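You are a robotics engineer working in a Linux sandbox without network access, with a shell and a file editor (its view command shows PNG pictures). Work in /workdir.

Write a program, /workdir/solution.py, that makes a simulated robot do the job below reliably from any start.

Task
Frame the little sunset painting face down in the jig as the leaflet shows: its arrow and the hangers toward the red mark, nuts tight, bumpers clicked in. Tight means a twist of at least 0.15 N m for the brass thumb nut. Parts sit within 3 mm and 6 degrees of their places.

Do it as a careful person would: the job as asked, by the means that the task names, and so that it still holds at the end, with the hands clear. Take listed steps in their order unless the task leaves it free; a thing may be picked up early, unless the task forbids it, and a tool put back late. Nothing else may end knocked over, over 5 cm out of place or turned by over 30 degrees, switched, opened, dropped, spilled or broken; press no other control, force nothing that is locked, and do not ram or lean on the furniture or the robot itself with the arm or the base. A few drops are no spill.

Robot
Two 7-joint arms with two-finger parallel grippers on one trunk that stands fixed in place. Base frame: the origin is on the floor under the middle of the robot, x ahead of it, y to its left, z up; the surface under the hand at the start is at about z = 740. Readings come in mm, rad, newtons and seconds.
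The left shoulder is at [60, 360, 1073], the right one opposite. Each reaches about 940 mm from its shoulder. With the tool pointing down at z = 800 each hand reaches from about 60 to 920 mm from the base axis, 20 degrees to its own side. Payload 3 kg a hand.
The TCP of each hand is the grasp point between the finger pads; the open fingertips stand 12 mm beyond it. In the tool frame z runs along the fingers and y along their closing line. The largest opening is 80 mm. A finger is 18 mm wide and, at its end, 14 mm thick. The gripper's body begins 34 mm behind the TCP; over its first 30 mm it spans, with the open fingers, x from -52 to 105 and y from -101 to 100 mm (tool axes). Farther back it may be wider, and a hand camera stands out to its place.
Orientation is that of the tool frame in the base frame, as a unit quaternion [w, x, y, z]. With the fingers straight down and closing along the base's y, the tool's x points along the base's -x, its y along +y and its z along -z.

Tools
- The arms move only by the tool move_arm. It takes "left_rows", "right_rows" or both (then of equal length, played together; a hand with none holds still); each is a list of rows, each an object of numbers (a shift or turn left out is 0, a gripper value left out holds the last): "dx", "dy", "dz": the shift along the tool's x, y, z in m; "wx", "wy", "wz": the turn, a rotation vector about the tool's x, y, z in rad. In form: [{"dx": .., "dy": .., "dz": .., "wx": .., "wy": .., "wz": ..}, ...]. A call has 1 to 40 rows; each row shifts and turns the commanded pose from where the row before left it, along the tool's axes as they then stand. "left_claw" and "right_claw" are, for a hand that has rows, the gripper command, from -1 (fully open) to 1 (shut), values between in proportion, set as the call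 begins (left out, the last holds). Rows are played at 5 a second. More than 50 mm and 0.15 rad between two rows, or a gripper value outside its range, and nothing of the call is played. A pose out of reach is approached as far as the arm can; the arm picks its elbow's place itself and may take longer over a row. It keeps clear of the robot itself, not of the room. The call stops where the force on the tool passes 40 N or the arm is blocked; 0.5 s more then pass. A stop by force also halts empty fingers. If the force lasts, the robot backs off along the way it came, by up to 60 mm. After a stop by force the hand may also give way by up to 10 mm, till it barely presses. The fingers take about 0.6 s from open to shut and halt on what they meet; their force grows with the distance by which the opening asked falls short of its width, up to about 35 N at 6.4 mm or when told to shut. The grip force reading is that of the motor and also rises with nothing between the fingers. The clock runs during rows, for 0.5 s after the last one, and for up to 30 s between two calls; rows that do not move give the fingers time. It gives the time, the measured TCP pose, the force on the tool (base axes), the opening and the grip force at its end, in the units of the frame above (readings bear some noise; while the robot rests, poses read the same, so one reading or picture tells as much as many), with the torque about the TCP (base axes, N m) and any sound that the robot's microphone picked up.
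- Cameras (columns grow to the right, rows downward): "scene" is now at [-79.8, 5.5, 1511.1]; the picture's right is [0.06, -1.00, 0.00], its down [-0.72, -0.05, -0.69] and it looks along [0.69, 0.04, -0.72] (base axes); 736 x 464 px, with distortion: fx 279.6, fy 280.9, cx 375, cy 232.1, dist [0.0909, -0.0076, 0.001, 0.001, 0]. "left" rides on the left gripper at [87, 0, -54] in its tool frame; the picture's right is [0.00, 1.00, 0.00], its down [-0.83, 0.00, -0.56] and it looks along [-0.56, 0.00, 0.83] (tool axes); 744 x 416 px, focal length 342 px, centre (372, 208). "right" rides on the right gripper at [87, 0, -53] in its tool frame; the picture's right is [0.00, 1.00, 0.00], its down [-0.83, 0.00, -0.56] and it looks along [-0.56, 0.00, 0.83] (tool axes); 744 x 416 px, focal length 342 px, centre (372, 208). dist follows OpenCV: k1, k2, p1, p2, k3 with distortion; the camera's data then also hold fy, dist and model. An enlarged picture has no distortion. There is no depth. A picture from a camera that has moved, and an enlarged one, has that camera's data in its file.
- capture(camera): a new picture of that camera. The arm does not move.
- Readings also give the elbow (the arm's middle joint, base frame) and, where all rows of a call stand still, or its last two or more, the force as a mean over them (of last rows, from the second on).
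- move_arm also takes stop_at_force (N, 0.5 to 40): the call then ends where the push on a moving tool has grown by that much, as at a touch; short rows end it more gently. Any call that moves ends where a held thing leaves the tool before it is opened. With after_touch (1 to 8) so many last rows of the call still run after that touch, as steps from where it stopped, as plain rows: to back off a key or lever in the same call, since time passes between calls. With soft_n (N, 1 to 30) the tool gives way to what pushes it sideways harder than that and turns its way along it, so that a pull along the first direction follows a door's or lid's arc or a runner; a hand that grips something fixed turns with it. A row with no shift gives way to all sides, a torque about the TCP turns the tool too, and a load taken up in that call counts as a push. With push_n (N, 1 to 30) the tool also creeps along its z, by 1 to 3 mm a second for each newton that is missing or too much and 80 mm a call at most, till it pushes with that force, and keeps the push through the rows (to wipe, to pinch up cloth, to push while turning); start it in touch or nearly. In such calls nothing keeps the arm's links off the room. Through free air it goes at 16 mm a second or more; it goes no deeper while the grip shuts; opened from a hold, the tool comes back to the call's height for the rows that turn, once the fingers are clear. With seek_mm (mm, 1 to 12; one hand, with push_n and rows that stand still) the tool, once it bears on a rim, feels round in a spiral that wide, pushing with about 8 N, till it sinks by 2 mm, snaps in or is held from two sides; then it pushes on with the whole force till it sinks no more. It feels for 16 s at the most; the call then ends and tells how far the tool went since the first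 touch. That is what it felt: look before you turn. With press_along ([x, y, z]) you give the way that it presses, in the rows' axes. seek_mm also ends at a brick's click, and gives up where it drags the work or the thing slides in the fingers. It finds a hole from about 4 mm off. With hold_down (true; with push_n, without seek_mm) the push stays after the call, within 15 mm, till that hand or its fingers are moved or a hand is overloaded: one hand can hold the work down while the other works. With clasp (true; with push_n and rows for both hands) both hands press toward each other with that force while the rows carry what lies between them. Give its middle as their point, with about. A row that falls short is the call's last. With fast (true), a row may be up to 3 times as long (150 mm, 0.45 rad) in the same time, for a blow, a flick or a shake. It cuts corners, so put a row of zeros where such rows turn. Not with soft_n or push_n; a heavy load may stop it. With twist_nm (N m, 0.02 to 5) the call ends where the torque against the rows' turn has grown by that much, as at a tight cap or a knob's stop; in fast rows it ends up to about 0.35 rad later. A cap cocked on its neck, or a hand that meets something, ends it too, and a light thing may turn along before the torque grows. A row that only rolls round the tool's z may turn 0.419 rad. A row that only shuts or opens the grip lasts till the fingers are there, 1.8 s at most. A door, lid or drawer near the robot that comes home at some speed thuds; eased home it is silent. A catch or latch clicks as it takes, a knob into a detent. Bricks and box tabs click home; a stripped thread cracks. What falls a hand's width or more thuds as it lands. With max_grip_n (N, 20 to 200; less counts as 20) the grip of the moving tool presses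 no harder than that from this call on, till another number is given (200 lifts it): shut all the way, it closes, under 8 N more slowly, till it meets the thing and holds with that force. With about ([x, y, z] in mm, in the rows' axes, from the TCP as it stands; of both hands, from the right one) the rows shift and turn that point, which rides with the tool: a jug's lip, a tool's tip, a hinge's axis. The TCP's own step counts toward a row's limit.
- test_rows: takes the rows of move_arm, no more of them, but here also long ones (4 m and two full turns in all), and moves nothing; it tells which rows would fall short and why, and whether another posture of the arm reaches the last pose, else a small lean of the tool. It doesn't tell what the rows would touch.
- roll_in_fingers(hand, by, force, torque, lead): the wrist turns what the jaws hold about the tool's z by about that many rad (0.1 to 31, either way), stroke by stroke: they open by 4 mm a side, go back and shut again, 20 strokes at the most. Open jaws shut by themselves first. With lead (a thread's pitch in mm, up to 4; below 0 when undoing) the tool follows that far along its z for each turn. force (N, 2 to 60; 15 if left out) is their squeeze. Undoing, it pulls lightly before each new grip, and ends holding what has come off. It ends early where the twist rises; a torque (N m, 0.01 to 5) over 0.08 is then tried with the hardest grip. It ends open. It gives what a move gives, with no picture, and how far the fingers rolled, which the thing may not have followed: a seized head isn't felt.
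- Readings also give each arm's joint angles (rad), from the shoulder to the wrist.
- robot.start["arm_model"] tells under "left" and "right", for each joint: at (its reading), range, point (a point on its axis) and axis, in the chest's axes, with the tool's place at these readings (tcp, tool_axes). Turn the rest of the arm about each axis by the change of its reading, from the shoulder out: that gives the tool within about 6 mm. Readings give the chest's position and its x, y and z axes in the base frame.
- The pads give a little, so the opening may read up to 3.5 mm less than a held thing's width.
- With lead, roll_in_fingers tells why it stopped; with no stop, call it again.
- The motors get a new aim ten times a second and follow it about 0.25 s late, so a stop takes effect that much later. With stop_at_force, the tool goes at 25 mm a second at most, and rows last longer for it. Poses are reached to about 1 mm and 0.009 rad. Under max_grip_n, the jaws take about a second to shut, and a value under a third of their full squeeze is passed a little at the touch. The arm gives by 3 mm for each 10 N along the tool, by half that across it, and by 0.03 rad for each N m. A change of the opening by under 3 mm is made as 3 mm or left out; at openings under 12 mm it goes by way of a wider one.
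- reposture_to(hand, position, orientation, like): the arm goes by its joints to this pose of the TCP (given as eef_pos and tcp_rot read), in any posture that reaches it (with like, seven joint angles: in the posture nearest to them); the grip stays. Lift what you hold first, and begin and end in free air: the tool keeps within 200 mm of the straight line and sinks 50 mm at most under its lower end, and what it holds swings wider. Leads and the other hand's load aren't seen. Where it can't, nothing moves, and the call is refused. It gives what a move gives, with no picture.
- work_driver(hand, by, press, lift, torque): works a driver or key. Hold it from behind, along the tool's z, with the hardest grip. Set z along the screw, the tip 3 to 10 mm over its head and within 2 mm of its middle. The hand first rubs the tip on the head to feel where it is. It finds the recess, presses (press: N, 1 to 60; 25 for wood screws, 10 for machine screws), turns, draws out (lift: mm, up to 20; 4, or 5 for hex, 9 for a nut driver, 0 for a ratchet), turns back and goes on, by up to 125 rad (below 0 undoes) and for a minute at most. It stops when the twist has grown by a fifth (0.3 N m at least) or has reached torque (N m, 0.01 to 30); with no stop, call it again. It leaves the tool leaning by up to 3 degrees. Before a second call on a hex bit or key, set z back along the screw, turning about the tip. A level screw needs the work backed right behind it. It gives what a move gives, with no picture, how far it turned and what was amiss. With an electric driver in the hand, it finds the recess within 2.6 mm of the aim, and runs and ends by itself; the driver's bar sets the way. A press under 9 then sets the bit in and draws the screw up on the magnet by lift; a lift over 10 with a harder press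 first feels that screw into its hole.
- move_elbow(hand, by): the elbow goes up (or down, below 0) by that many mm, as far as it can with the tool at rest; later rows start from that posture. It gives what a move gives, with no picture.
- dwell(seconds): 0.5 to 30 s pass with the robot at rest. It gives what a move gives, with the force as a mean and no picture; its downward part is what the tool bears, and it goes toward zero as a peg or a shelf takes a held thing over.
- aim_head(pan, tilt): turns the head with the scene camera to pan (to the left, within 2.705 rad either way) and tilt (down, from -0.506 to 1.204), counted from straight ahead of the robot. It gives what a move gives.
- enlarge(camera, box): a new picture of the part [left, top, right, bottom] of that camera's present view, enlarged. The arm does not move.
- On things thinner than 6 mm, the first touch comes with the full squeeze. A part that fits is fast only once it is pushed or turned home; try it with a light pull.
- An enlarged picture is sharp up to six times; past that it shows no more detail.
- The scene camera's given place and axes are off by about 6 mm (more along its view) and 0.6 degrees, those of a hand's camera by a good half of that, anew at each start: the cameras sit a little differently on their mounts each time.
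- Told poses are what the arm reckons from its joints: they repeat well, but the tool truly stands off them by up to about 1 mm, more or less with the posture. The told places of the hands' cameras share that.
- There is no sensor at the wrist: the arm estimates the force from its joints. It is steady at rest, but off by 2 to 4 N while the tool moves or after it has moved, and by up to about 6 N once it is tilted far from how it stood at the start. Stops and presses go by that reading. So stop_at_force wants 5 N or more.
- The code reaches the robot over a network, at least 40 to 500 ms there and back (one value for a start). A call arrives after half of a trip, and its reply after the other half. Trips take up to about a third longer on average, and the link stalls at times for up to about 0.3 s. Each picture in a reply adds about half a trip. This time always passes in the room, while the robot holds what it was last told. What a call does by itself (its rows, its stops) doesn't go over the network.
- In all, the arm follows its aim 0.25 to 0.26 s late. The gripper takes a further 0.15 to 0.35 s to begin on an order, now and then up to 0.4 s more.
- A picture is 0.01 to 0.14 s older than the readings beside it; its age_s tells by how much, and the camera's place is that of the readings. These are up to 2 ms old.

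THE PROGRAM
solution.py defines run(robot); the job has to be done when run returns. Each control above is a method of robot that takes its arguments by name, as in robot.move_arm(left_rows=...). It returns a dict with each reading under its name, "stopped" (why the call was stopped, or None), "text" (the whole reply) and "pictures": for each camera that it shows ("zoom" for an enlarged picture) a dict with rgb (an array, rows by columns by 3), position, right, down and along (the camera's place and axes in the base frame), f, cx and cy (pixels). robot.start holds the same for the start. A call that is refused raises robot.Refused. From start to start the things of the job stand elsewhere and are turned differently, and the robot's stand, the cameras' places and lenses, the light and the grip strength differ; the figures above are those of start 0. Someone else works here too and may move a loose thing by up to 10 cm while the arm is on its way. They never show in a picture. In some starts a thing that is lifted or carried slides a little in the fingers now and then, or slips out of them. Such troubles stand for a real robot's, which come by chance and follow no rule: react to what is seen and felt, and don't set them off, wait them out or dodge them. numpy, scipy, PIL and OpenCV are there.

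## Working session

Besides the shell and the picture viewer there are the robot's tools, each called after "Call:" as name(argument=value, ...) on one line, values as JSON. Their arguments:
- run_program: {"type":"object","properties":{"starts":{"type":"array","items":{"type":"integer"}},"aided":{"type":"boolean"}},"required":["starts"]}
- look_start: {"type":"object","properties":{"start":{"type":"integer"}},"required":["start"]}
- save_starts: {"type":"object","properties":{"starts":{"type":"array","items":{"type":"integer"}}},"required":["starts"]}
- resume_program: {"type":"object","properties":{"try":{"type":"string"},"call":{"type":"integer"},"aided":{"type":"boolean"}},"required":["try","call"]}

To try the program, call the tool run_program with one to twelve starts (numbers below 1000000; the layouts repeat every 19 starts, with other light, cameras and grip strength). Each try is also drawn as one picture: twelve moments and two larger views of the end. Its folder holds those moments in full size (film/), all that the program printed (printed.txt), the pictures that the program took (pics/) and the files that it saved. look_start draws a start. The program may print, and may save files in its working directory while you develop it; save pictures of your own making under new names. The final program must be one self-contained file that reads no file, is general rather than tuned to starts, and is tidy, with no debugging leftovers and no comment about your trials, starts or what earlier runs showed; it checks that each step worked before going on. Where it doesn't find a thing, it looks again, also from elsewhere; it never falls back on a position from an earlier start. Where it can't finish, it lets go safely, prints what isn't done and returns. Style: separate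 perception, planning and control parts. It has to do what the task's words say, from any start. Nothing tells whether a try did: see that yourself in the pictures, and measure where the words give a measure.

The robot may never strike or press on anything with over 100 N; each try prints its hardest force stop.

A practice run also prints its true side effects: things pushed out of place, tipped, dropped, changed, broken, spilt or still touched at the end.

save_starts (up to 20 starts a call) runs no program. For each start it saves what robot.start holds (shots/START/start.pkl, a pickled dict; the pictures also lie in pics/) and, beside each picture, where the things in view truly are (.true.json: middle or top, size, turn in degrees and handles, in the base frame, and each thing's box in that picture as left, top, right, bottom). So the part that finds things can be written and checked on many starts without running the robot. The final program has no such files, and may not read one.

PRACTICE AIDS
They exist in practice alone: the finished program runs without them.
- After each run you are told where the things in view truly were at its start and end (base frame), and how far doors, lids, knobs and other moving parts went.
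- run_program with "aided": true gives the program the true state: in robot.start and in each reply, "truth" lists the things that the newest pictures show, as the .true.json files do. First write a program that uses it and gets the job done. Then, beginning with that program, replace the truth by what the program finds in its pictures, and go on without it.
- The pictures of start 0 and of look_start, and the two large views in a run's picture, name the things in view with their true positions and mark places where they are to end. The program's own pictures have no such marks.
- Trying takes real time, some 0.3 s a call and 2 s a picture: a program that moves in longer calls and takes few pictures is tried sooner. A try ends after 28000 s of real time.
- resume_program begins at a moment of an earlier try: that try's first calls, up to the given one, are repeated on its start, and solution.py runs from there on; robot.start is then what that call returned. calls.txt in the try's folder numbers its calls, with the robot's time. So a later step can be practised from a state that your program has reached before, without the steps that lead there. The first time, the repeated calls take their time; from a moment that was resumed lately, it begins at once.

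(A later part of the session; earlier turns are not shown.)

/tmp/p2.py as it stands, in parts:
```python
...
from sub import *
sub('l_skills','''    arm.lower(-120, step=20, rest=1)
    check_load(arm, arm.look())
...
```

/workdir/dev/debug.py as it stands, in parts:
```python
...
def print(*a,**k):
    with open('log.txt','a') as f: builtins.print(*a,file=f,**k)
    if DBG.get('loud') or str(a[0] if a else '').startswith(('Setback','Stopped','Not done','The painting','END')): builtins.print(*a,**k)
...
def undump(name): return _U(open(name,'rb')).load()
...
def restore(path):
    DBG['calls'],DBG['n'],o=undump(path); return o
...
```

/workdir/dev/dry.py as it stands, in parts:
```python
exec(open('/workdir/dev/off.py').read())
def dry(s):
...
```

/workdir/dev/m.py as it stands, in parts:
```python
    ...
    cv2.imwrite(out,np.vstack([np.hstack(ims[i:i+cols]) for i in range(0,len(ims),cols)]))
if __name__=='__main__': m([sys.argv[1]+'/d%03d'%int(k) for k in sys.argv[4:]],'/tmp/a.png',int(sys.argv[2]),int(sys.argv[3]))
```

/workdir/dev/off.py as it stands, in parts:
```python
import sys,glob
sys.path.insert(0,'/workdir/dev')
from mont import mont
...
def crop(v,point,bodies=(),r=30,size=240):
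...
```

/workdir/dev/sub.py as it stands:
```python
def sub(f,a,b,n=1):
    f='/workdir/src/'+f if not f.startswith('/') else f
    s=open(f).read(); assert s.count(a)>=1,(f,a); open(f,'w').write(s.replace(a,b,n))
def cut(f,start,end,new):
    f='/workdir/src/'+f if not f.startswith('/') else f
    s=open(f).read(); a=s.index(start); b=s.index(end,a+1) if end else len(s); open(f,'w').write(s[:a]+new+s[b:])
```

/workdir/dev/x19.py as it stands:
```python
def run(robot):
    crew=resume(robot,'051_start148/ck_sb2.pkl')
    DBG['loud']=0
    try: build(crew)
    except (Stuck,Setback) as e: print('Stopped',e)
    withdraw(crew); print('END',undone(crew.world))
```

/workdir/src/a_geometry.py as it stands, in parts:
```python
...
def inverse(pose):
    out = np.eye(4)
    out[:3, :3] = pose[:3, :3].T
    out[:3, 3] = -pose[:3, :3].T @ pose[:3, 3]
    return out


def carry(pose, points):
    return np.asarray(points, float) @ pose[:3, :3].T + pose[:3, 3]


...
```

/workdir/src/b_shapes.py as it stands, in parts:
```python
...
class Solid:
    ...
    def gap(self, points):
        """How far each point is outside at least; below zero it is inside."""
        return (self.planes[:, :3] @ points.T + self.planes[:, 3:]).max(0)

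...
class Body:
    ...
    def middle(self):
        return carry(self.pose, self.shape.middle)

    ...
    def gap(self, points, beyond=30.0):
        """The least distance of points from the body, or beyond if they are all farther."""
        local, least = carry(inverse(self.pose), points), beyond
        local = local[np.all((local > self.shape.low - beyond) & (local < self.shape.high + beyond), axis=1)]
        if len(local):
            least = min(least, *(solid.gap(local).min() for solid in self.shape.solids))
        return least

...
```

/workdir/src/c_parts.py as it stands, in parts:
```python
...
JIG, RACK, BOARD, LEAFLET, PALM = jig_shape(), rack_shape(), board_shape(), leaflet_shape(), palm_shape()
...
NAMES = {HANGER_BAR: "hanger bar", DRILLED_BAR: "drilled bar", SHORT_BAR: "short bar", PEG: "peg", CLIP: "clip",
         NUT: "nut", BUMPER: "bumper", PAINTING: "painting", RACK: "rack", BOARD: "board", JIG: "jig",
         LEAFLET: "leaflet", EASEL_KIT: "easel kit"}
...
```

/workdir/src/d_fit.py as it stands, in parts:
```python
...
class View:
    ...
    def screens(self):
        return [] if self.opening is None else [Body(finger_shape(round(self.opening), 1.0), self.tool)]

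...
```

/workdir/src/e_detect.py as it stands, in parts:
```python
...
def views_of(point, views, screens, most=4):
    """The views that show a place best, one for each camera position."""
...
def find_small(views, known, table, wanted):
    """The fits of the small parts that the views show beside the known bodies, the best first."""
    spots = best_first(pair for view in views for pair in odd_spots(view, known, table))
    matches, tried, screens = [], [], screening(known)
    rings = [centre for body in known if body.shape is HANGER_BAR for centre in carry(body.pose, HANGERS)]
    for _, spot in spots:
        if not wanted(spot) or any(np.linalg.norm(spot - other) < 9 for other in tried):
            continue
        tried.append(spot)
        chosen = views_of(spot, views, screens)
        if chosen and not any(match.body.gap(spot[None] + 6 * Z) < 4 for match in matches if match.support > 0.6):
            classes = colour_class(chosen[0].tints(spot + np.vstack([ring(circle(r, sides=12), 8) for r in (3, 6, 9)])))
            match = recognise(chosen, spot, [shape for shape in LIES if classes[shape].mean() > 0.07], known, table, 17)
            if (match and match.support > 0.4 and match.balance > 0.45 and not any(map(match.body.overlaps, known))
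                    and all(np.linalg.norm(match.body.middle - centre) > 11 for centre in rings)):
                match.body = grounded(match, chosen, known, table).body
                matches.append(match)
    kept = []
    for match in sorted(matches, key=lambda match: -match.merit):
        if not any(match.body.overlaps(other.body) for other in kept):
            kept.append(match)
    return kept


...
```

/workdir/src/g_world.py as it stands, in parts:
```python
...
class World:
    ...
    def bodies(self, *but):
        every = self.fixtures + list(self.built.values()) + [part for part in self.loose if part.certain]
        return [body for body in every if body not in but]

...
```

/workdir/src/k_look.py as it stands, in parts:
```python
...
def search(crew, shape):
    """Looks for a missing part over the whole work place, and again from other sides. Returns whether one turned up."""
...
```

```bash
cd /workdir && sed -i "s/'l_skills'/'l_skills.py'/" /tmp/p2.py && python3 /tmp/p2.py; tail -30 src/l_skills.py; cat runs/053_start159/log.txt | sed -n '/HEARD\[839\]/,$p' | cut -c1-200 | head -70
```

```text
    arm.lower(-120, step=20, rest=1)


def hand_over(crew, giver):
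    """Turns the painting over and passes it to the other hand. Returns the grip of that hand."""
    taker = crew.other(giver)
    pose, grip = plan_handover(crew.world, giver, taker)
    crew.swing(giver, pose)
    tool = giver.pose @ giver.load.pose @ grip.tool
    crew.travel(taker, tool @ shift(z=-100), alone=False)
    taker.move(rest=1, opening=40)
    for back in (45, 0):
        match = held_out(taker.look(), Body(PAINTING, giver.pose @ giver.load.pose), giver.pose)
        giver.check_hold(None)
        if match.support > 0.5:
            giver.load.pose, tool = inverse(giver.pose) @ match.body.pose, match.body.pose @ grip.tool
        blocked = taker.move(tool @ shift(z=-back), step=15, rest=2, stop_at_force=12)
    offset = (inverse(taker.pose) @ tool)[:3, 3] * (1, 0, 1)
    if not blocked or distance(taker.pose, tool) < 2.5:
        taker.move(rest=1, opening=0)
    if abs(taker.opening + 1 - CROSSBAR) > 3:
        taker.move(rest=1, opening=40)
        taker.move(taker.aim @ shift(z=-100))
        raise Setback("the other hand missed the painting")
    taker.load = Body(PAINTING, shift(*offset) @ inverse(grip.tool))
    giver.let_go(35)
    giver.move(giver.aim @ shift(z=-120), step=25)
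    return grip


HEARD[839] thud
[839 d181] ! [437. -90. 870.]
Setback: the nut slipped out of the fingers.
CHECKPOINT sb2 call 839 t=1385.3 real=3253
bu66/1.0 bu61/1.0 cl45/1.8 cl50/1.14 bu50/1.5 bu50/1.0 | missing {'nut': 1} ['ji', 'le', 'ea', 'ra', 'bo']
bu66/1.0 bu61/1.0 cl45/1.8 cl50/1.14 bu50/1.0 | missing {'nut': 1} ['ji', 'le', 'ea', 'ra', 'bo']
bu66/1.0 bu61/1.0 cl45/1.8 cl50/1.14 cl50/1.23 nu63/0.28 bu50/1.0 bu50/1.0 bu50/1.0 bu50/1.4 bu45/1.10 | missing {} ['ji', 'le', 'ea', 'ra', 'bo']
[867 d187] nut [606.  85. 784.] left lean 0 w22 -> (array([706., 183., 743.]), 0)
  d188_examine_nut s=0.49/0.69 [ 17.5   1.5  13.5   0.1 -84.4  -0. ]
[870 d188] ! [606.  85. 784.]
Setback: the nut is not where it was.
CHECKPOINT sb3 call 870 t=1492.5 real=3430
bu66/1.0 bu61/1.0 cl45/1.8 cl50/1.23 bu50/1.0 bu50/1.0 bu50/1.0 bu50/1.4 cl50/1.0 cl50/1.4 bu50/1.1 nu51/0.29 bu50/1.0 bu50/1.0 | missing {'nut': 1} ['ji', 'le', 'ea', 'ra', 'bo']
bu66/1.0 bu61/1.0 cl45/1.8 cl50/1.23 bu50/1.0 bu50/1.0 bu50/1.0 bu50/1.4 cl50/1.0 cl50/1.4 bu50/1.1 bu50/1.0 bu50/1.0 nu52/1.0 | missing {'nut': 1} ['ji', 'le', 'ea', 'ra', 'bo']
bu66/1.0 bu61/1.0 cl45/1.8 cl50/1.23 bu50/1.0 bu50/1.0 bu50/1.0 bu50/1.4 cl50/1.0 cl50/1.4 bu50/1.0 | missing {'nut': 1} ['ji', 'le', 'ea', 'ra', 'bo']
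bu66/1.0 bu61/1.0 cl45/1.8 cl50/1.0 cl50/1.4 cl50/1.9 cl50/1.17 bu50/1.0 nu59/0.28 bu50/1.0 bu48/1.0 bu50/1.4 bu44/1.10 | missing {} ['ji', 'le', 'ea', 'ra', 'bo']
[906 d196] nut [606.  85. 785.] right lean 0 w22 -> (array([590., -53., 743.]), 0)
  d197_examine_nut s=0.57/0.74 [ 2.2  2.  -3.5 -1.7 -2.4 -0. ]
  d198_examine_nut s=0.54/0.50 [-2.2  0.2 -0.4 -1.9 -8.9 -0. ]
  closed take 0.0
[915 d198] ! [603.  82. 782.]
Setback: the fingers missed the nut.
CHECKPOINT sb4 call 915 t=1631.1 real=3664
bu66/1.0 bu61/1.0 cl45/1.8 cl50/1.9 cl50/1.17 bu50/1.0 bu50/1.0 bu48/1.0 bu50/1.4 cl50/1.7 cl41/1.28 nu44/0.42 bu45/1.10 | missing {'nut': 1} ['ji', 'le', 'ea', 'ra', 'bo']
bu66/1.0 bu61/1.0 cl45/1.8 cl50/1.9 cl50/1.17 bu50/1.0 bu50/1.0 bu48/1.0 bu50/1.4 cl50/1.7 cl41/1.28 bu45/1.10 nu53/1.0 | missing {'nut': 1} ['ji', 'le', 'ea', 'ra', 'bo']
bu66/1.0 bu61/1.0 cl45/1.8 cl50/1.9 cl50/1.17 bu50/1.0 bu50/1.0 bu48/1.0 bu50/1.4 cl50/1.7 cl41/1.28 bu50/1.0 | missing {'nut': 1} ['ji', 'le', 'ea', 'ra', 'bo']
bu66/1.0 bu61/1.0 cl45/1.8 cl50/1.7 cl41/1.28 bu50/1.10 bu50/1.0 bu50/1.0 bu50/1.10 bu50/1.4 | missing {'nut': 1} ['ji', 'le', 'ea', 'ra', 'bo']
bu66/1.0 bu61/1.0 cl45/1.8 bu50/1.10 bu50/1.0 bu50/1.0 bu50/1.10 bu50/1.4 cl50/1.0 cl50/1.15 cl50/1.0 | missing {'nut': 1} ['ji', 'le', 'ea', 'ra', 'bo']
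bu66/1.0 bu61/1.0 cl45/1.8 bu50/1.0 bu50/1.0 bu50/1.10 bu50/1.4 nu43/1.30 nu42/1.8 | missing {'nut': 1} ['ji', 'le', 'ea', 'ra', 'bo']
bu66/1.0 bu61/1.0 cl45/1.8 bu50/1.0 bu50/1.0 bu50/1.10 bu50/1.4 nu42/1.8 nu57/1.0 | missing {} ['ji', 'le', 'ea', 'ra', 'bo']
[985 d212] nut [602. 217. 787.] left lean 46 w22 -> (array([607., 372., 744.]), 12)
  d213_examine_nut s=0.51/0.89 [-0.  -0.3 -1.  -1.2  0.1  0. ]
[990 d213] nut [601. 218. 787.] left lean 46 w22 -> (array([607., 372., 743.]), 12)
  d214_examine_nut s=0.50/0.85 [-0.  -0.4 -0.1 -0.8  0.1  0. ]
[993 d214] ! [601. 218. 787.]
Setback: the nut is not where it was.
CHECKPOINT sb5 call 993 t=1882.3 real=4058
bu66/1.0 bu61/1.0 cl45/1.8 bu50/1.0 bu50/1.0 bu50/1.10 bu50/1.4 cl47/1.12 bu50/1.0 nu47/0.29 bu46/1.0 | missing {'nut': 1} ['ji', 'le', 'ea', 'ra', 'bo']
bu66/1.0 bu61/1.0 cl45/1.8 bu50/1.0 bu50/1.0 bu50/1.10 bu50/1.4 cl47/1.12 bu50/1.0 bu46/1.0 nu54/1.0 | missing {'nut': 1} ['ji', 'le', 'ea', 'ra', 'bo']
bu66/1.0 bu61/1.0 cl45/1.8 bu50/1.0 bu50/1.0 bu50/1.4 cl47/1.12 bu50/1.0 bu46/1.0 bu50/1.0 bu41/1.0 | missing {'nut': 1} ['ji', 'le', 'ea', 'ra', 'bo']
bu66/1.0 bu61/1.0 cl45/1.8 cl47/1.12 bu46/1.0 cl50/1.8 nu59/0.29 bu50/1.0 bu50/1.0 bu50/1.3 bu50/1.2 bu50/1.11 bu48/1.0 | missing {} ['ji', 'le', 'ea', 'ra', 'bo']
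[1029 d222] nut [605.  86. 783.] right lean 7 w22 -> (array([590., -53., 742.]), 0)
  d223_examine_nut s=0.49/0.78 [-5.1  3.5  5.2  3.4 27.7  0. ]
[1033 d223] ! [605.  86. 783.]
Setback: the nut is not where it was.
bu66/1.0 bu61/1.0 cl45/1.8 bu46/1.0 cl50/1.8 bu50/1.0 bu50/1.0 bu50/1.3 bu48/1.0 cl50/1.0 cl50/1.13 cl50/1.12 bu50/1.0 nu51/0.29 bu44/1.1 bu43/1.0 | missing {'nut': 1} ['ji', 'le', 'ea', 'ra', 'bo']
bu66/1.0 bu61/1.0 cl45/1.8 bu46/1.0 cl50/1.8 bu50/1.0 bu50/1.0 bu50/1.3 bu48/1.0 cl50/1.0 cl50/1.13 cl50/1.12 bu50/1.0 bu44/1.1 bu43/1.0 nu53/1.0 | missing {'nut': 1} ['ji', 'le', 'ea', 'ra', 'bo']
bu66/1.0 bu61/1.0 cl45/1.8 bu46/1.0 cl50/1.8 bu50/1.0 bu50/1.0 bu50/1.3 bu48/1.0 cl50/1.0 cl50/1.13 cl50/1.12 bu43/1.0 bu49/1.5 bu44/1.0 | missing {'nut': 1} ['ji', 'le', 'ea', 'ra', 'bo']
bu66/1.0 bu61/1.0 cl45/1.8 bu46/1.0 cl50/1.0 cl50/1.13 cl50/1.12 bu43/1.0 cl50/1.15 bu50/1.0 bu50/1.0 bu50/1.2 bu41/1.9 | missing {'nut': 1} ['ji', 'le', 'ea', 'ra', 'bo']
bu66/1.0 bu61/1.0 cl45/1.8 bu46/1.0 cl50/1.15 bu50/1.0 bu50/1.0 bu50/1.2 bu41/1.9 cl50/1.4 cl50/1.19 cl50/1.4 | missing {'nut': 1} ['ji', 'le', 'ea', 'ra', 'bo']
bu66/1.0 bu61/1.0 cl45/1.8 cl50/1.15 bu50/1.0 bu50/1.0 bu50/1.2 cl50/1.11 bu50/1.0 nu44/1.31 | missing {'nut': 1} ['ji', 'le', 'ea', 'ra', 'bo']
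bu66/1.0 bu61/1.0 cl45/1.8 cl50/1.15 bu50/1.0 bu50/1.0 bu50/1.2 cl50/1.11 bu50/1.0 nu56/1.0 | missing {} ['ji', 'le', 'ea', 'ra', 'bo']
[1100 d237] nut [601. 217. 787.] right lean 46 w22 -> (array([435., -89., 752.]), 12)
  d238_examine_nut s=0.47/0.76 [ 0.   0.  -1.6  0.5  0.1  0. ]
[1104 d238] ! [601. 217. 787.]
Setback: the nut is not where it was.
bu66/1.0 bu61/1.0 cl45/1.8 cl50/1.15 bu50/1.0 bu50/1.0 bu50/1.2 cl50/1.12 cl50/1.0 bu50/1.0 nu45/0.31 bu46/1.0 bu45/1.14 nu41/1.37 | missing {'nut': 1} ['ji', 'le', 'ea', 'ra', 'bo']
bu66/1.0 bu61/1.0 cl45/1.8 cl50/1.15 bu50/1.0 bu50/1.0 bu50/1.2 cl50/1.12 cl50/1.0 bu50/1.0 bu46/1.0 bu45/1.14 nu41/1.37 nu52/1.0 | missing {'nut': 1} ['ji', 'le', 'ea', 'ra', 'bo']
bu66/1.0 bu61/1.0 cl45/1.8 cl50/1.15 bu50/1.0 bu50/1.0 bu50/1.2 cl50/1.12 cl50/1.0 bu50/1.0 bu46/1.0 bu45/1.14 | missing {'nut': 1} ['ji', 'le', 'ea', 'ra', 'bo']
bu66/1.0 bu61/1.0 cl45/1.8 cl50/1.15 bu50/1.0 bu50/1.0 cl50/1.12 cl50/1.0 bu50/1.0 bu46/1.0 bu45/1.14 | missing {'nut': 1} ['ji', 'le', 'ea', 'ra', 'bo']
bu66/1.0 bu61/1.0 cl45/1.8 cl50/1.12 cl50/1.0 bu46/1.0 bu45/1.14 cl50/1.22 cl50/1.9 nu61/0.28 bu50/1.0 bu49/1.0 | missing {} ['ji', 'le', 'ea', 'ra', 'bo']
[1153 d248] nut [606.  85. 784.] left lean 14 w22 -> (array([710., 139., 741.]), 0)
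  d249_examine_nut s=0.51/0.76 [ 0.8  2.2  1.4 -1.6 31.1  0. ]
[1156 d249] nut [603.  88. 783.] left lean 24 w22 -> (array([546., 375., 744.]), 0)
  d250_examine_nut s=0.35/0.74 [ 0.  -0.8  8.5  1.5  4.6  0. ]
[1159 d250] ! [603.  88. 783.]
Setback: the nut is not where it was.
bu66/1.0 bu61/1.0 cl45/1.8 bu46/1.0 bu45/1.14 cl50/1.22 cl50/1.9 bu50/1.0 bu49/1.0 cl50/1.0 bu50/1.13 nu52/1.34 bu50/1.0 bu45/1.0 | missing {'nut': 1} ['ji', 'le', 'ea', 'ra', 'bo']
bu66/1.0 bu61/1.0 cl45/1.8 bu46/1.0 bu45/1.14 cl50/1.22 cl50/1.9 bu50/1.0 bu49/1.0 cl50/1.0 bu50/1.13 bu50/1.0 bu45/1.0 pe50/1.0 | missing {'nut': 1} ['ji', 'le', 'ea', 'ra', 'bo']
bu66/1.0 bu61/1.0 cl45/1.8 bu46/1.0 bu45/1.14 cl50/1.22 cl50/1.9 bu50/1.0 bu49/1.0 cl50/1.0 bu50/1.0 bu50/1.0 bu50/1.3 | missing {'nut': 1} ['ji', 'le', 'ea', 'ra', 'bo']
```

```bash
cd /workdir && python3 - <<'EOF'
import glob,re,numpy as np
rows=[];n=0
for d in sorted(glob.glob('runs/04[2345]_*')+glob.glob('runs/05[13]_*')):
    L=open(d+'/log.txt').read().split('\n'); n+=1
    for i,l in enumerate(L):
        m=re.match(r'Setback: the (.*) slipped',l)
        if m:
            p=np.array(re.search(r'! \[(.*)\]',L[i-1])[1].split(),float)
            prev=[x for x in L[:i] if re.match(r'\[\d+ d\d+\] (DRAG )?[a-z]',x)]
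            nxt=[re.match(r'\[\d+ d\d+\] (?:DRAG )?'+m[1]+r' \[(.*?)\]',x) for x in L[i:]]; nxt=[np.array(x[1].split(),float) for x in nxt if x]
            near=min((np.linalg.norm((q-p)[:2]) for q in nxt),default=-1)
            rows.append((m[1],d[-8:],p,near,'array' in prev[-1]))
print(n,len(rows))
for r in sorted(rows,key=lambda r:(r[0],r[2][2])): print(r[0][:7],r[1],r[2],round(r[3]),'shift' if r[4] else '')
EOF
```

```text
62 35
bumper start156 [ 567. -363.  863.] 79 
bumper start144 [ 751. -166.  869.] 1 shift
clip start152 [810. 113. 846.] 20 
clip _start42 [ 533. -521.  862.] 94 shift
clip start162 [ 579. -175.  862.] 10 
clip _start42 [ 460. -466.  863.] 39 
clip _start50 [705. 360. 864.] 14 shift
clip start162 [557. 225. 864.] 26 
clip start157 [743. 203. 865.] 16 shift
drilled _start46 [539. 346. 801.] 1 
drilled start151 [669. 297. 830.] 7 
drilled start161 [727. 338. 877.] 9 
drilled start152 [726. 372. 878.] 28 
hanger  start130 [599. 206. 808.] -1 
hanger  start164 [612. 461. 830.] 1 
hanger  start164 [612. 462. 831.] 15 
hanger  start132 [702. 117. 876.] 15 
hanger  start122 [517. 500. 877.] 18 
nut start125 [ 627. -444.  815.] 60 
nut start159 [465. -20. 821.] 23 shift
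nut start164 [ 670. -300.  864.] 153 
nut start125 [504. 187. 866.] 23 
nut start139 [466. -14. 866.] 29 
nut start132 [640. 112. 868.] 8 
nut start159 [437. -90. 870.] 239 shift
nut start125 [526. 183. 871.] 100 shift
peg start149 [450. 306. 778.] -1 
peg _start43 [499. 155. 795.] 15 
peg start164 [582. -72. 818.] 49 shift
peg start151 [ 778. -330.  863.] 0 
peg start164 [ 534. -147.  863.] 5 
short b start149 [490. 597. 830.] 0 
short b start135 [732. 371. 831.] 9 
short b start165 [606. 389. 876.] 5 
short b start135 [737. 379. 878.] 172 
```

```bash
cd /workdir && python3 - <<'EOF'
import sys; sys.path.insert(0,'/workdir/dev')
from sub import *
sub('e_detect.py',"all(np.linalg.norm(match.body.middle - centre) > 11 for centre in rings)","all(math.dist(match.body.middle[:2], centre[:2]) > 16 for centre in rings)")
EOF
cat > /tmp/t4.py <<'EOF'
exec(open('/workdir/dev/off.py').read())
d='/workdir/runs/053_start159'
crew=restore(d+'/ck_sb2.pkl'); w=crew.world
fs=sorted(glob.glob(d+'/d*_rescan.pkl'))[2:]
J=inverse(w.jig.pose); ims=[]
for a,b in zip(fs[::2],fs[1::2]):
    V=[undump(a)[0],undump(b)[0]]
    ms=find_small(V,w.bodies(),w.table,lambda s: w.top.gap(s[None])[0]<30)
    print(os.path.basename(a)[:4],' '.join(f"{NAMES[m.body.shape][:2]}{m.support*100:.0f}@{carry(J,m.body.middle).round().astype(int)}" for m in ms if m.support>0.52),flush=True)
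    for m in ms:
        if m.support>0.55 and len(ims)<32:
            v=views_of(m.body.middle-6*Z,V,w.screens(),1)
            if v: im=crop(v[0],m.body.middle,[m.body],size=180); cv2.putText(im,f"{NAMES[m.body.shape]}{m.support:.2f}",(2,14),0,0.5,(0,0,255),1); ims.append(im)
while len(ims)%8: ims.append(ims[0]*0)
cv2.imwrite('/tmp/a.png',np.vstack([np.hstack(ims[i:i+8]) for i in range(0,len(ims),8)]))
EOF
time python3 /tmp/t4.py
```

```text
d168 nu71@[ -79 -162   -7] bu77@[-120 -508   -5] bu80@[ -93 -508   -5] bu53@[  63 -358    3]
d182 bu52@[  69 -280    3]
d184 bu59@[-37  -6  27]
d186 cl67@[ 189 -325    1] bu64@[ 180 -309    3] bu53@[  70 -324    3] bu60@[  62 -373   -5] bu55@[ 191 -298   -5]
d189 cl69@[23 64 15] cl60@[ 22 -65  18] bu66@[ 182 -375    8] bu54@[  -4 -190    4] bu55@[  43 -126    7] bu61@[ 181 -391   -5]
d191 bu59@[54 79 29] bu55@[39  4 27]
d193 bu58@[ 176 -309    3] bu61@[-99  67   7] bu67@[-37  -6  27]
d195 cl66@[  61 -316   -2] bu77@[ 157 -507   -5] bu62@[ 180 -309    3] bu66@[ 183 -384   -5] bu56@[  72 -300    3] bu61@[  62 -373   -5] bu52@[ 190 -298   -5]
d199 cl59@[ 22 -16  16] bu74@[ 183 -377    6] bu67@[  63 -373   -2] bu53@[ 179 -316    3] bu67@[ 189 -296    6] bu62@[ 191 -306   -5]
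d201 bu66@[ 36 -79  27] bu59@[42 -8 37] bu57@[ 100 -124   20] bu54@[37 -1 28]
d203 bu59@[ 175 -309    3] bu59@[  65 -283    3] bu70@[-37  -6  27] bu54@[ 170 -334    3]
d205 bu65@[ 152 -508   -5] bu56@[  41 -126    7] bu55@[ 180 -310    3] bu62@[ 183 -384   -5] bu64@[  62 -373   -6] bu52@[  70 -323    3] bu55@[ 190 -298   -5]
d207 cl55@[ 38 -32  15] cl52@[37 31 21]
d209 bu63@[ 189 -299    4]
d211 bu85@[38  4 32]
Still running in the background as job /tmp/bash_jobs.1000/bed5fe42591e (pid 8493).
```

```bash
cat /tmp/bash_jobs.1000/bed5fe42591e/stdout | tail -22; cat /tmp/bash_jobs.1000/bed5fe42591e/stderr; ps aux --sort=-%cpu | head -3
```

```text
d211 bu85@[38  4 32]
d215 bu59@[ 53 -77  27]
d217 bu81@[ 36 -78  28] bu54@[  99 -123   20] bu55@[37 -5 28]
d219 bu60@[ 176 -308    3] bu65@[-37  -6  27]
d221 cl64@[  62 -314    3] bu78@[ 157 -507   -5] bu63@[ 199 -507   -5] bu56@[ 180 -309    3] bu65@[ 183 -384   -5] bu55@[  73 -300    3] bu61@[ 191 -298   -6] bu53@[  19 -138    6] bu53@[  41 -125    7]
d224 cl59@[23 64 15] cl57@[ 22 -16  20] cl54@[-24 -16  17] cl59@[-25  64  15] bu71@[ 182 -375    8] bu59@[  43 -126    7] bu53@[  71 -273    3]
d226 
d228 cl57@[  82 -152    8] bu59@[ -11 -508   -5] bu68@[-37  -6  27] bu58@[ 176 -308    3]
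d230 cl69@[  61 -315    0] bu60@[  70 -323    3] bu60@[ 179 -309    3] bu72@[  62 -373   -5] bu64@[ 183 -384   -5]
d232 cl67@[39 31 14] cl58@[-24 -64  27] cl56@[ 37 -31  20]
d234 cl53@[-39 -32  17] bu64@[ 39 -76  27] bu72@[ 187 -305    3]
d236 cl67@[73  1 32] bu84@[39  3 31]
d239 cl55@[23 11 26] cl67@[24 65 15] bu60@[ 53 -78  27] bu55@[  73 -273   -1]
d241 bu82@[ 37 -78  29] bu59@[40 -4 32]
d243 bu77@[39  4 32]
d245 bu64@[  65 -283    4] bu58@[ 176 -308    3] bu55@[ -29 -507   -5] bu63@[-37  -6  27] bu53@[ 202 -297   -4]
d247 cl61@[ 189 -326   -1] cl60@[  61 -316   -1] bu59@[ 180 -309    3] bu67@[  62 -373   -5] bu58@[101  64  20] bu58@[ 183 -383   -5]
d251 cl67@[23 64 15] bu59@[  41 -125    7] bu76@[  63 -376    0] bu57@[-34  -2  27] bu67@[ 183 -382    0] bu63@[ 190 -299    0]
d253 bu84@[38  3 32]
d255 bu61@[ -11 -508   -5] bu57@[  65 -283    3] bu54@[  41 -128    7] bu64@[-37  -6  27] bu53@[  66 -278   27]
d257 cl65@[ 189 -325    3] bu69@[ 152 -508   -5] bu56@[ 180 -309    3] bu55@[  73 -300    3] bu64@[  62 -373   -5] bu59@[ 191 -298   -5] bu61@[ 183 -384   -6] bu55@[101  63  20]
d261 cl67@[23 64 15] cl56@[-25  62  21] bu71@[ 183 -377    6] bu73@[  65 -372    4] bu54@[ 179 -316    3] bu62@[ 190 -305   -5]
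USER       PID %CPU %MEM    VSZ   RSS TTY      STAT START   TIME COMMAND
root      7383  0.7  0.0      0     0 ?        I    00:15   1:11 [kdamond.0]
```

```bash
cat /tmp/bash_jobs.1000/bed5fe42591e/stdout | tail -5; ls /workdir/runs/053_start159/d*_rescan.pkl | wc -l;  ls /workdir/runs/053_start159/d*_rescan.pkl | tail -1; sleep 200; cat /tmp/bash_jobs.1000/bed5fe42591e/rc
```

```text
d268 bu71@[-37  -6  28] bu58@[  65 -284    4] bu61@[-98  67   7] bu56@[  68 -323    3] bu55@[ 170 -333    3] bu52@[ 176 -317    3]
d270 cl65@[  62 -315    3] bu71@[ 191 -298   -5] bu58@[  41 -125    6] bu56@[ 180 -309    3] bu56@[101  64  20] bu52@[ 183 -384   -5] bu53@[  62 -374   -6]
d275 bu66@[ 188 -303   -1] bu55@[  43 -133    7] bu65@[ 189 -296    6] bu53@[  -2 -190    3] bu69@[  63 -375    1] bu54@[-33  -3  28] bu54@[  74 -273    1] bu73@[ 184 -391   -5]
d277 bu60@[40  6 38] bu65@[37  7 29]
d280 cl82@[24 65 27] bu58@[ 37 -74  27] bu58@[  73 -272    0]
106
/workdir/runs/053_start159/d303_rescan.pklcat: /tmp/bash_jobs.1000/bed5fe42591e/rc: No such file or directory
```

View /tmp/a.png

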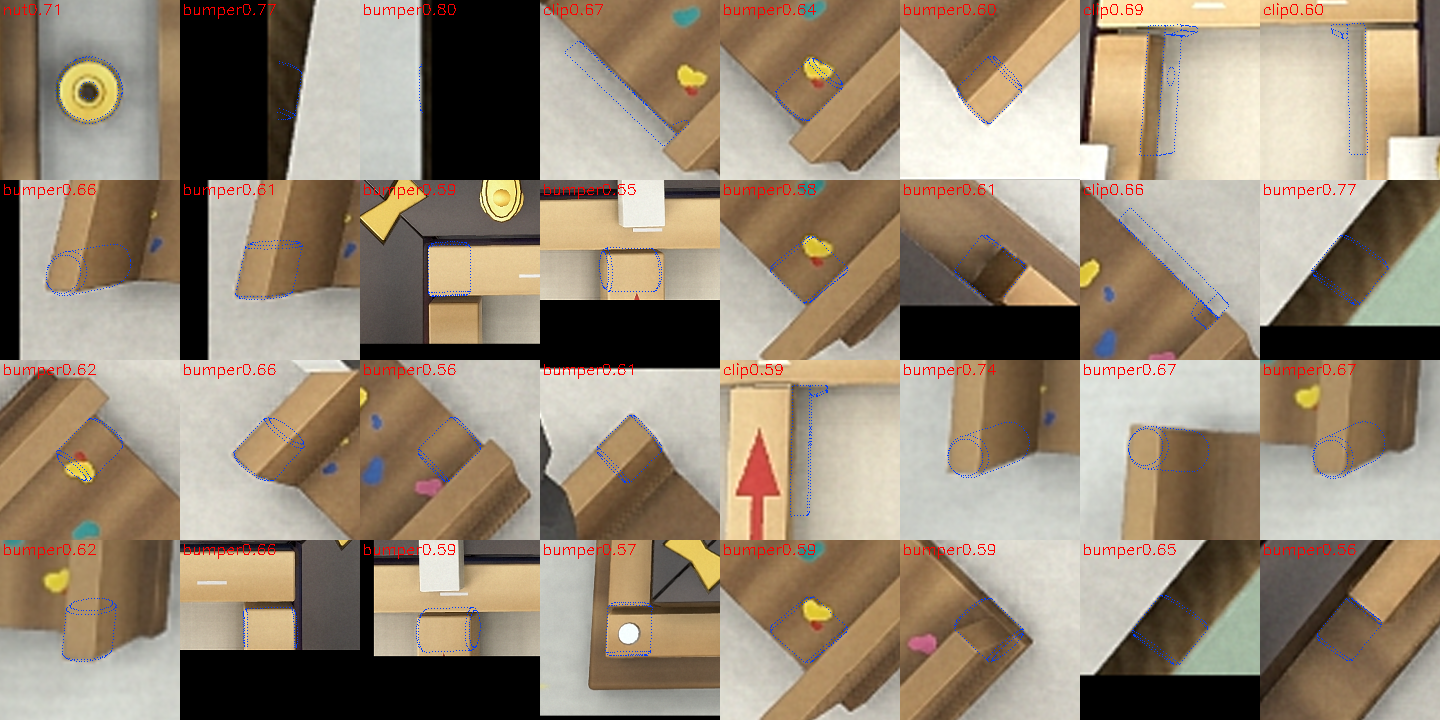

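```bash
cd /workdir; grep -c "nu[0-9]" /tmp/bash_jobs.1000/bed5fe42591e/stdout; grep -o "nu[0-9][^]]*]" /tmp/bash_jobs.1000/bed5fe42591e/stdout; grep -h "examine_bumper\|examine_clip" runs/05[13]_*/log.txt runs/045*/log.txt | sed 's/.*examine_//' | awk '{split($2,a,"[=/]"); print $1, int(a[2]*20)/20}' | sort | uniq -c; sed -n 1,80p src/c_parts.py
```

```text
1
nu71@[ -79 -162   -7]
      1 bumper 0.2
      1 bumper 0.65
     18 bumper 0.7
     76 bumper 0.75
     94 bumper 0.8
     99 bumper 0.85
    167 bumper 0.9
      2 clip 0.3
      1 clip 0.35
      1 clip 0.4
      2 clip 0.65
      5 clip 0.7
     23 clip 0.75
     32 clip 0.8
     45 clip 0.85
    150 clip 0.9
    227 clip 0.95
# =============================================================================
# The kit and the hand. A part's z points up once it is built in.
# =============================================================================

SIDEWAYS = from_axes(X, Z, -Y)  # lays an outline drawn in x and z out along y
JIG_THICKNESS = 12.0
FRAME_HALF = np.array([90.0, 115.5])
BAR_WIDTH, BAR_HEIGHT, LIP_WIDTH, LIP_HEIGHT = 26.0, 21.0, 6.0, 4.6
STUD_INSET, STUD_TOP, STUD_WIDTH, THREAD_PITCH = 12.9, 41.0, 5.0, 0.8
POCKET_INSET = 21.5  # from the frame's corner along the mitre
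HOLE_OFFSET, HOLE_DEPTH = 62.0, 8.0
HANGERS = [(x, STUD_INSET, BAR_HEIGHT + 2) for x in (-HOLE_OFFSET, HOLE_OFFSET)]
PAINTING_HALF, PAINTING_THICKNESS, CROSSBAR = np.array([63.5, 89.0]), 16.0, 20.0
FINGER_TIP = 12.0


def jig_shape():
    """Origin in the middle of the felt, x toward the red mark."""
    shape = Shape(4)
    shape.prism(rectangle((-120.2, 120.2), (-145.3, 145.3)), (-JIG_THICKNESS, 0), rounding=1, rims=(0.1, 1))
    shape.mark(rectangle((-90.6, 90.6), (-116.2, 116.2)), 0)
    shape.mark([(100, -14.2), (117.2, 0), (100, 14.2)], 0, weight=3)
    for sx, sy in itertools.product((-1, 1), repeat=2):
        for inner, sign, span, pose in ((91.0, sx, (-sy * 71.2, -sy * 133.9), SIDEWAYS),
                                        (116.55, sy, (sx * 50.6, sx * 91), from_axes(Y, Z, X))):
            profile = np.array([(0, 0), (17.5, 0), (17.5, 12.8), (3, 12.8), (0, 8)]) + (inner, 0)
            shape.prism(profile * (sign, 1), sorted(span), pose=pose)
        shape.mark(circle(3.8, sx * 100.5, sy * 126.1, 16), 13.3)
    return shape.finish()


def bar_shape(half, holes=False, hangers=False):
    """Origin in the middle of the outer lower edge, y toward the inside of the frame."""
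    shape = Shape(2.5)
    corner, along, into = np.array([half, 0]), unit([-1, 1]), unit([-1, -1])
    pocket = corner + along * POCKET_INSET
    end = np.array([corner, pocket - 3.86 * along, pocket - 6.56 * along + 11.15 * into,
                    pocket + 6.56 * along + 11.15 * into, pocket + 3.86 * along, corner + (-BAR_WIDTH, BAR_WIDTH)])
    shape.prism(np.vstack([end, end[::-1] * (-1, 1)]), (LIP_HEIGHT, BAR_HEIGHT), rims=(0.3, 1))
    face, radius = BAR_WIDTH + LIP_WIDTH, STUD_WIDTH / 2
    shape.prism([(half, 0), (half - face, face), (face - half, face), (-half, 0)], (0, LIP_HEIGHT),
                rounding=1, rims=(1, 0.3))
    shape.lathe([(radius, BAR_HEIGHT), (radius, STUD_TOP - 2), (1.2, STUD_TOP)], 0, STUD_INSET, 12, rims=(1, 0, 0.5))
    for side in (-1, 1):
        if holes:
            shape.mark(circle(7.27, side * HOLE_OFFSET, STUD_INSET), BAR_HEIGHT)
        if hangers:
            loop = circle(1) * (7.1, 10.5) + (side * HOLE_OFFSET, 11.05)
            shape.solid(np.vstack([ring(loop[::4], BAR_HEIGHT), ring(loop[::4], BAR_HEIGHT + 3.7)]))
            shape.mark(loop, BAR_HEIGHT + 3.7)
    return shape.finish()


def peg_shape():
    shape = Shape(1)
    shape.prism([(0, -3.15), (10.9, -6), (10.9, 6), (0, 3.15), (-10.9, 6), (-10.9, -6)], (-6.5, 6.5),
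                rounding=0.6, pieces=((0, 1, 2, 3), (3, 4, 5, 0)))
    return shape.finish()


def clip_shape():
    """Origin under the hole, x toward the long end."""
    shape = Shape(1)
    shape.prism(rectangle((-16.7, 25.3), (-7, 7)), (0, 5.7), rounding=0.4)
    shape.prism([(-16.7, 0), (-16.7, -5.3), (-14.9, -5.3), (-13.6, -2), (-13.6, 0)], (-7, 7),
                pose=SIDEWAYS, rounding=0.3)
    shape.mark(circle(3, sides=16), 5.7, weight=2)
    shape.mark(circle(3, sides=16), 0, -Z, weight=2)
    return shape.finish()


def nut_shape():
    """Origin under the boss."""
    shape = Shape(1)
    shape.lathe([(9.55, 3.2), (10.9, 4), (10.9, 9.4), (9.75, 11)], rims=(1, 0.3, 0.3, 1))
    shape.lathe([(4.75, 0), (5.35, 0.6), (5.35, 3.2)], sides=24, rims=(1, 0.3, 0.5))
    shape.mark(circle(2.86, sides=16), 11, weight=2)
    shape.mark(circle(3.46, sides=16), 0, -Z, weight=2)
    return shape.finish()
```

```bash
cd /workdir; for d in runs/04[2345]_* runs/05[13]_*; do x=$(grep "^Setback" $d/log.txt | grep -v slipped | sed 's/Setback: //; s/the //g' | sort | uniq -c | sed 's/^ *//' | tr '\n' ';'); [ -n "$x" ] && echo "${d:5} $x"; done | cut -c1-220
```

```text
042_start40 1 hanger bar is not where it was.;
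042_start42 2 clip is not where it was.;1 peg is not in its place.;1 something is in way of clip.;
042_start43 1 clip is not where it was.;1 short bar is not where it was.;
042_start44 1 drilled bar is not where it was.;
042_start45 1 peg is not where it was.;1 peg sits askew in fingers.;
042_start46 1 peg is not in its place.;
043_start50 1 short bar is not where it was.;1 something is in way of peg.;
043_start52 1 bumper is not where it was.;1 short bar is not where it was.;
043_start53 1 nut is not where it was.;
044_start120 1 hanger bar is not in its place.;
044_start121 1 nut is not where it was.;
044_start122 1 nut is not where it was.;
044_start124 1 hanger bar does not go down into jig.;1 painting is not in its place.;
044_start125 1 nut is not where it was.;1 short bar is not where it was.;
044_start126 1 bumper is not where it was.;
044_start127 1 nut is not in its place.;
044_start128 1 bumper is not where it was.;
044_start130 1 hanger bar does not go down into jig.;
045_start132 1 clip does not go into its place.;1 hanger bar is not where it was.;
045_start133 1 drilled bar is not where it was.;
045_start134 1 bumper is not where it was.;1 something is in way of bumper.;
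045_start137 1 short bar is not where it was.;
045_start138 2 clip is not where it was.;
045_start139 10 nut is not in its place.;1 nut is not where it was.;1 something is in way of nut.;
051_start144 1 peg is not where it was.;
051_start148 12 clip is not square yet.;1 drilled bar is not where it was.;
051_start149 1 short bar is not where it was.;
051_start150 3 something is in way of nut.;
051_start151 1 clip is not in its place.;1 short bar is not where it was.;
051_start152 1 something is in way of nut.;
051_start155 1 short bar is not where it was.;
053_start157 2 clip is not where it was.;1 painting sits askew in fingers.;
053_start159 2 fingers missed nut.;9 nut is not where it was.;
053_start164 1 drilled bar is not where it was.;2 something is in way of hanger bar.;
053_start165 1 nut is not where it was.;
```

```bash
cd /workdir; sed -n 80,175p src/c_parts.py; cat > /tmp/t5.py <<'EOF'
exec(open('/workdir/dev/off.py').read())
d='/workdir/runs/053_start159'
crew=restore(d+'/ck_sb2.pkl'); w=crew.world
rack=[b for b in w.fixtures if b.shape is RACK][0]
ims=[]
for n in (186,187,189,190,195,196):
    v=undump(glob.glob(d+f'/d{n}_rescan.pkl')[0])[0]
    ims.append(crop(v,rack.middle,[rack],r=100,size=480))
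cv2.imwrite('/tmp/a.png',np.vstack([np.hstack(ims[:3]),np.hstack(ims[3:])]))
EOF
python3 /tmp/t5.py
```

```text
def bumper_shape():
    shape = Shape(1)
    shape.lathe([(6, -8.5), (7, -7.5), (7, 7.5), (6, 8.5)], sides=24, rims=(1, 0.3, 0.3, 1))
    return shape.finish()


def painting_shape():
    """Origin in the middle of the painted face, z toward its back, x along the arrow."""
    shape = Shape(4)
    (x, y), back, canvas = PAINTING_HALF, PAINTING_THICKNESS, 4.0
    shape.prism(rectangle((-x, x), (-y, y)), (0, back), rounding=0.8, rims=(1, 0.3))
    shape.solids.clear()
    shape.solid(box_corners((-x, x), (-y, y), (0, canvas)))
    shape.solid(box_corners((-44.5, 44.5), (-CROSSBAR / 2, CROSSBAR / 2), (0, back)))
    shape.mark(rectangle((1 - x, x - 1), (1 - y, y - 1)), back)
    shape.mark([(29.5, 0), (8, 7.2), (8, 2), (-28.5, 2), (-28.5, -2), (8, -2), (8, -7.2)], back, weight=2)
    for side in (-1, 1):
        shape.solid(box_corners((side * 44.5, side * x), (-y, y), (0, back)))
        shape.solid(box_corners((-x, x), (side * 70, side * y), (0, back)))
        shape.mark(rectangle((-44.5, 44.5), (side * CROSSBAR / 2, side * 70)), back)
    return shape.finish()


def rack_shape():
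    shape = Shape(3)
    shape.prism(rectangle((-60, 60), (-50, 50)), (0, 8), rounding=0.5)
    for side in (-1, 1):
        shape.prism(rectangle((-56, 56), (side * 36.3, side * 46.7)), (8, 32), rounding=0.5, rims=(0.5, 1))
    return shape.finish()


def board_shape():
    shape = Shape(4)
    shape.prism(rectangle((-75, 75), (-125, 125)), (0, 8), rounding=1, rims=(0.3, 1))
    shape.prism(rectangle((38, 60), (-70, 115)), (8, 16), rounding=0.5, rims=(0.5, 1))
    return shape.finish()


def easel_kit_shape():
    """The kit of the next work place: a tray of parts, and a canvas that stands behind it."""
    shape = Shape(4)
    shape.prism(rectangle((-100, 100), (-95, 95)), (0, 8), rounding=0.5, rims=(0.3, 1))
    shape.prism(rectangle((146, 205), (-66, 54)), (0, 8), rounding=0.5, rims=(0.3, 1))
    shape.prism(rectangle((167.5, 183.5), (-97, 81)), (10, 137), rounding=0.8)
    shape.solid(box_corners((-95, 78), (-84, 95), (0, 36)))
    shape.solid(box_corners((0, 80), (0, 80), (0, 80)))
    return shape.finish()


def leaflet_shape():
    """Origin in the middle of the foot, x up the sheet."""
    shape = Shape(6)
    shape.prism(rectangle((0, 306), (-214.5, 214.5)), (-8, 0), rims=(0, 1))
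    for x in (7.5, 96.5, 185, 274):
        shape.edge((x, -205, 0), (x, 205, 0), Z, Z)
    for x, y in ((7.5, -205), (96.5, -102.5), (7.5, 0), (96.5, 102.5), (7.5, 205)):
        shape.edge((x, y, 0), (274, y, 0), Z, Z)
    shape.mark(rectangle((11, 80.5), (-144.5, -60.5)), 0, weight=3)
    return shape.finish()


@functools.lru_cache(maxsize=None)
def finger_shape(opening, margin=0.0):
    """Both fingers in the tool's frame, grown by a margin."""
    shape = Shape(1.5)
    half, tip = 8.4 + margin, 10.5 + margin
    corner = [(half - 2.6 + 2.6 * math.cos(a), tip - 2.6 + 2.6 * math.sin(a)) for a in np.radians([0, 30, 60, 90])]
    pad = [(half, -6.5), *corner, *[(-x, z) for x, z in corner[::-1]], (-half, -6.5)]
    for side in (-1, 1):
        def span(inner, outer):
            return side * (opening / 2 + np.array([inner - margin, outer + margin]))
        shape.loft([ring(pad, y) for y in sorted(-span(-0.2, 14.5))], pose=SIDEWAYS, smooth=True)
        shape.solid(box_corners((-half + 3, half - 3), span(0, 14), (tip - 1, FINGER_TIP + margin)))
        shape.loft([ring(rectangle((-half - 3.1, half + 3.1), span(22.3, 30.2)), -33),
                    ring(rectangle((-half - 0.35, half + 0.35), span(7.85, 15.5)), -6.5)], rims=(0, 1))
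    return shape.finish()


def palm_shape():
    """The gripper's body with camera and wrist, in the tool's frame."""
    shape = Shape(4)
    shape.loft([ring(rectangle((-27, 27), (-101, 101)), -98), ring(rectangle((-22, 22), (-101, 101)), -46),
                ring(rectangle((-15, 15), (-98, 98)), -33)])
    shape.prism(rectangle((-53, -20), (-22, 22)), (-82, -45))
    shape.prism([(20, -82), (85, -82), (105, -67), (85, -45), (67, -58), (20, -70)], (-19, 19), pose=SIDEWAYS)
    shape.prism(circle(50, sides=8), (-240, -98))
    return shape.finish()


JIG, RACK, BOARD, LEAFLET, PALM = jig_shape(), rack_shape(), board_shape(), leaflet_shape(), palm_shape()
EASEL_KIT = easel_kit_shape()
HANGER_BAR = bar_shape(FRAME_HALF[1], hangers=True)
DRILLED_BAR = bar_shape(FRAME_HALF[1], holes=True)
PLAIN_BAR = bar_shape(FRAME_HALF[1])  # a long bar that is not yet told from the other
```

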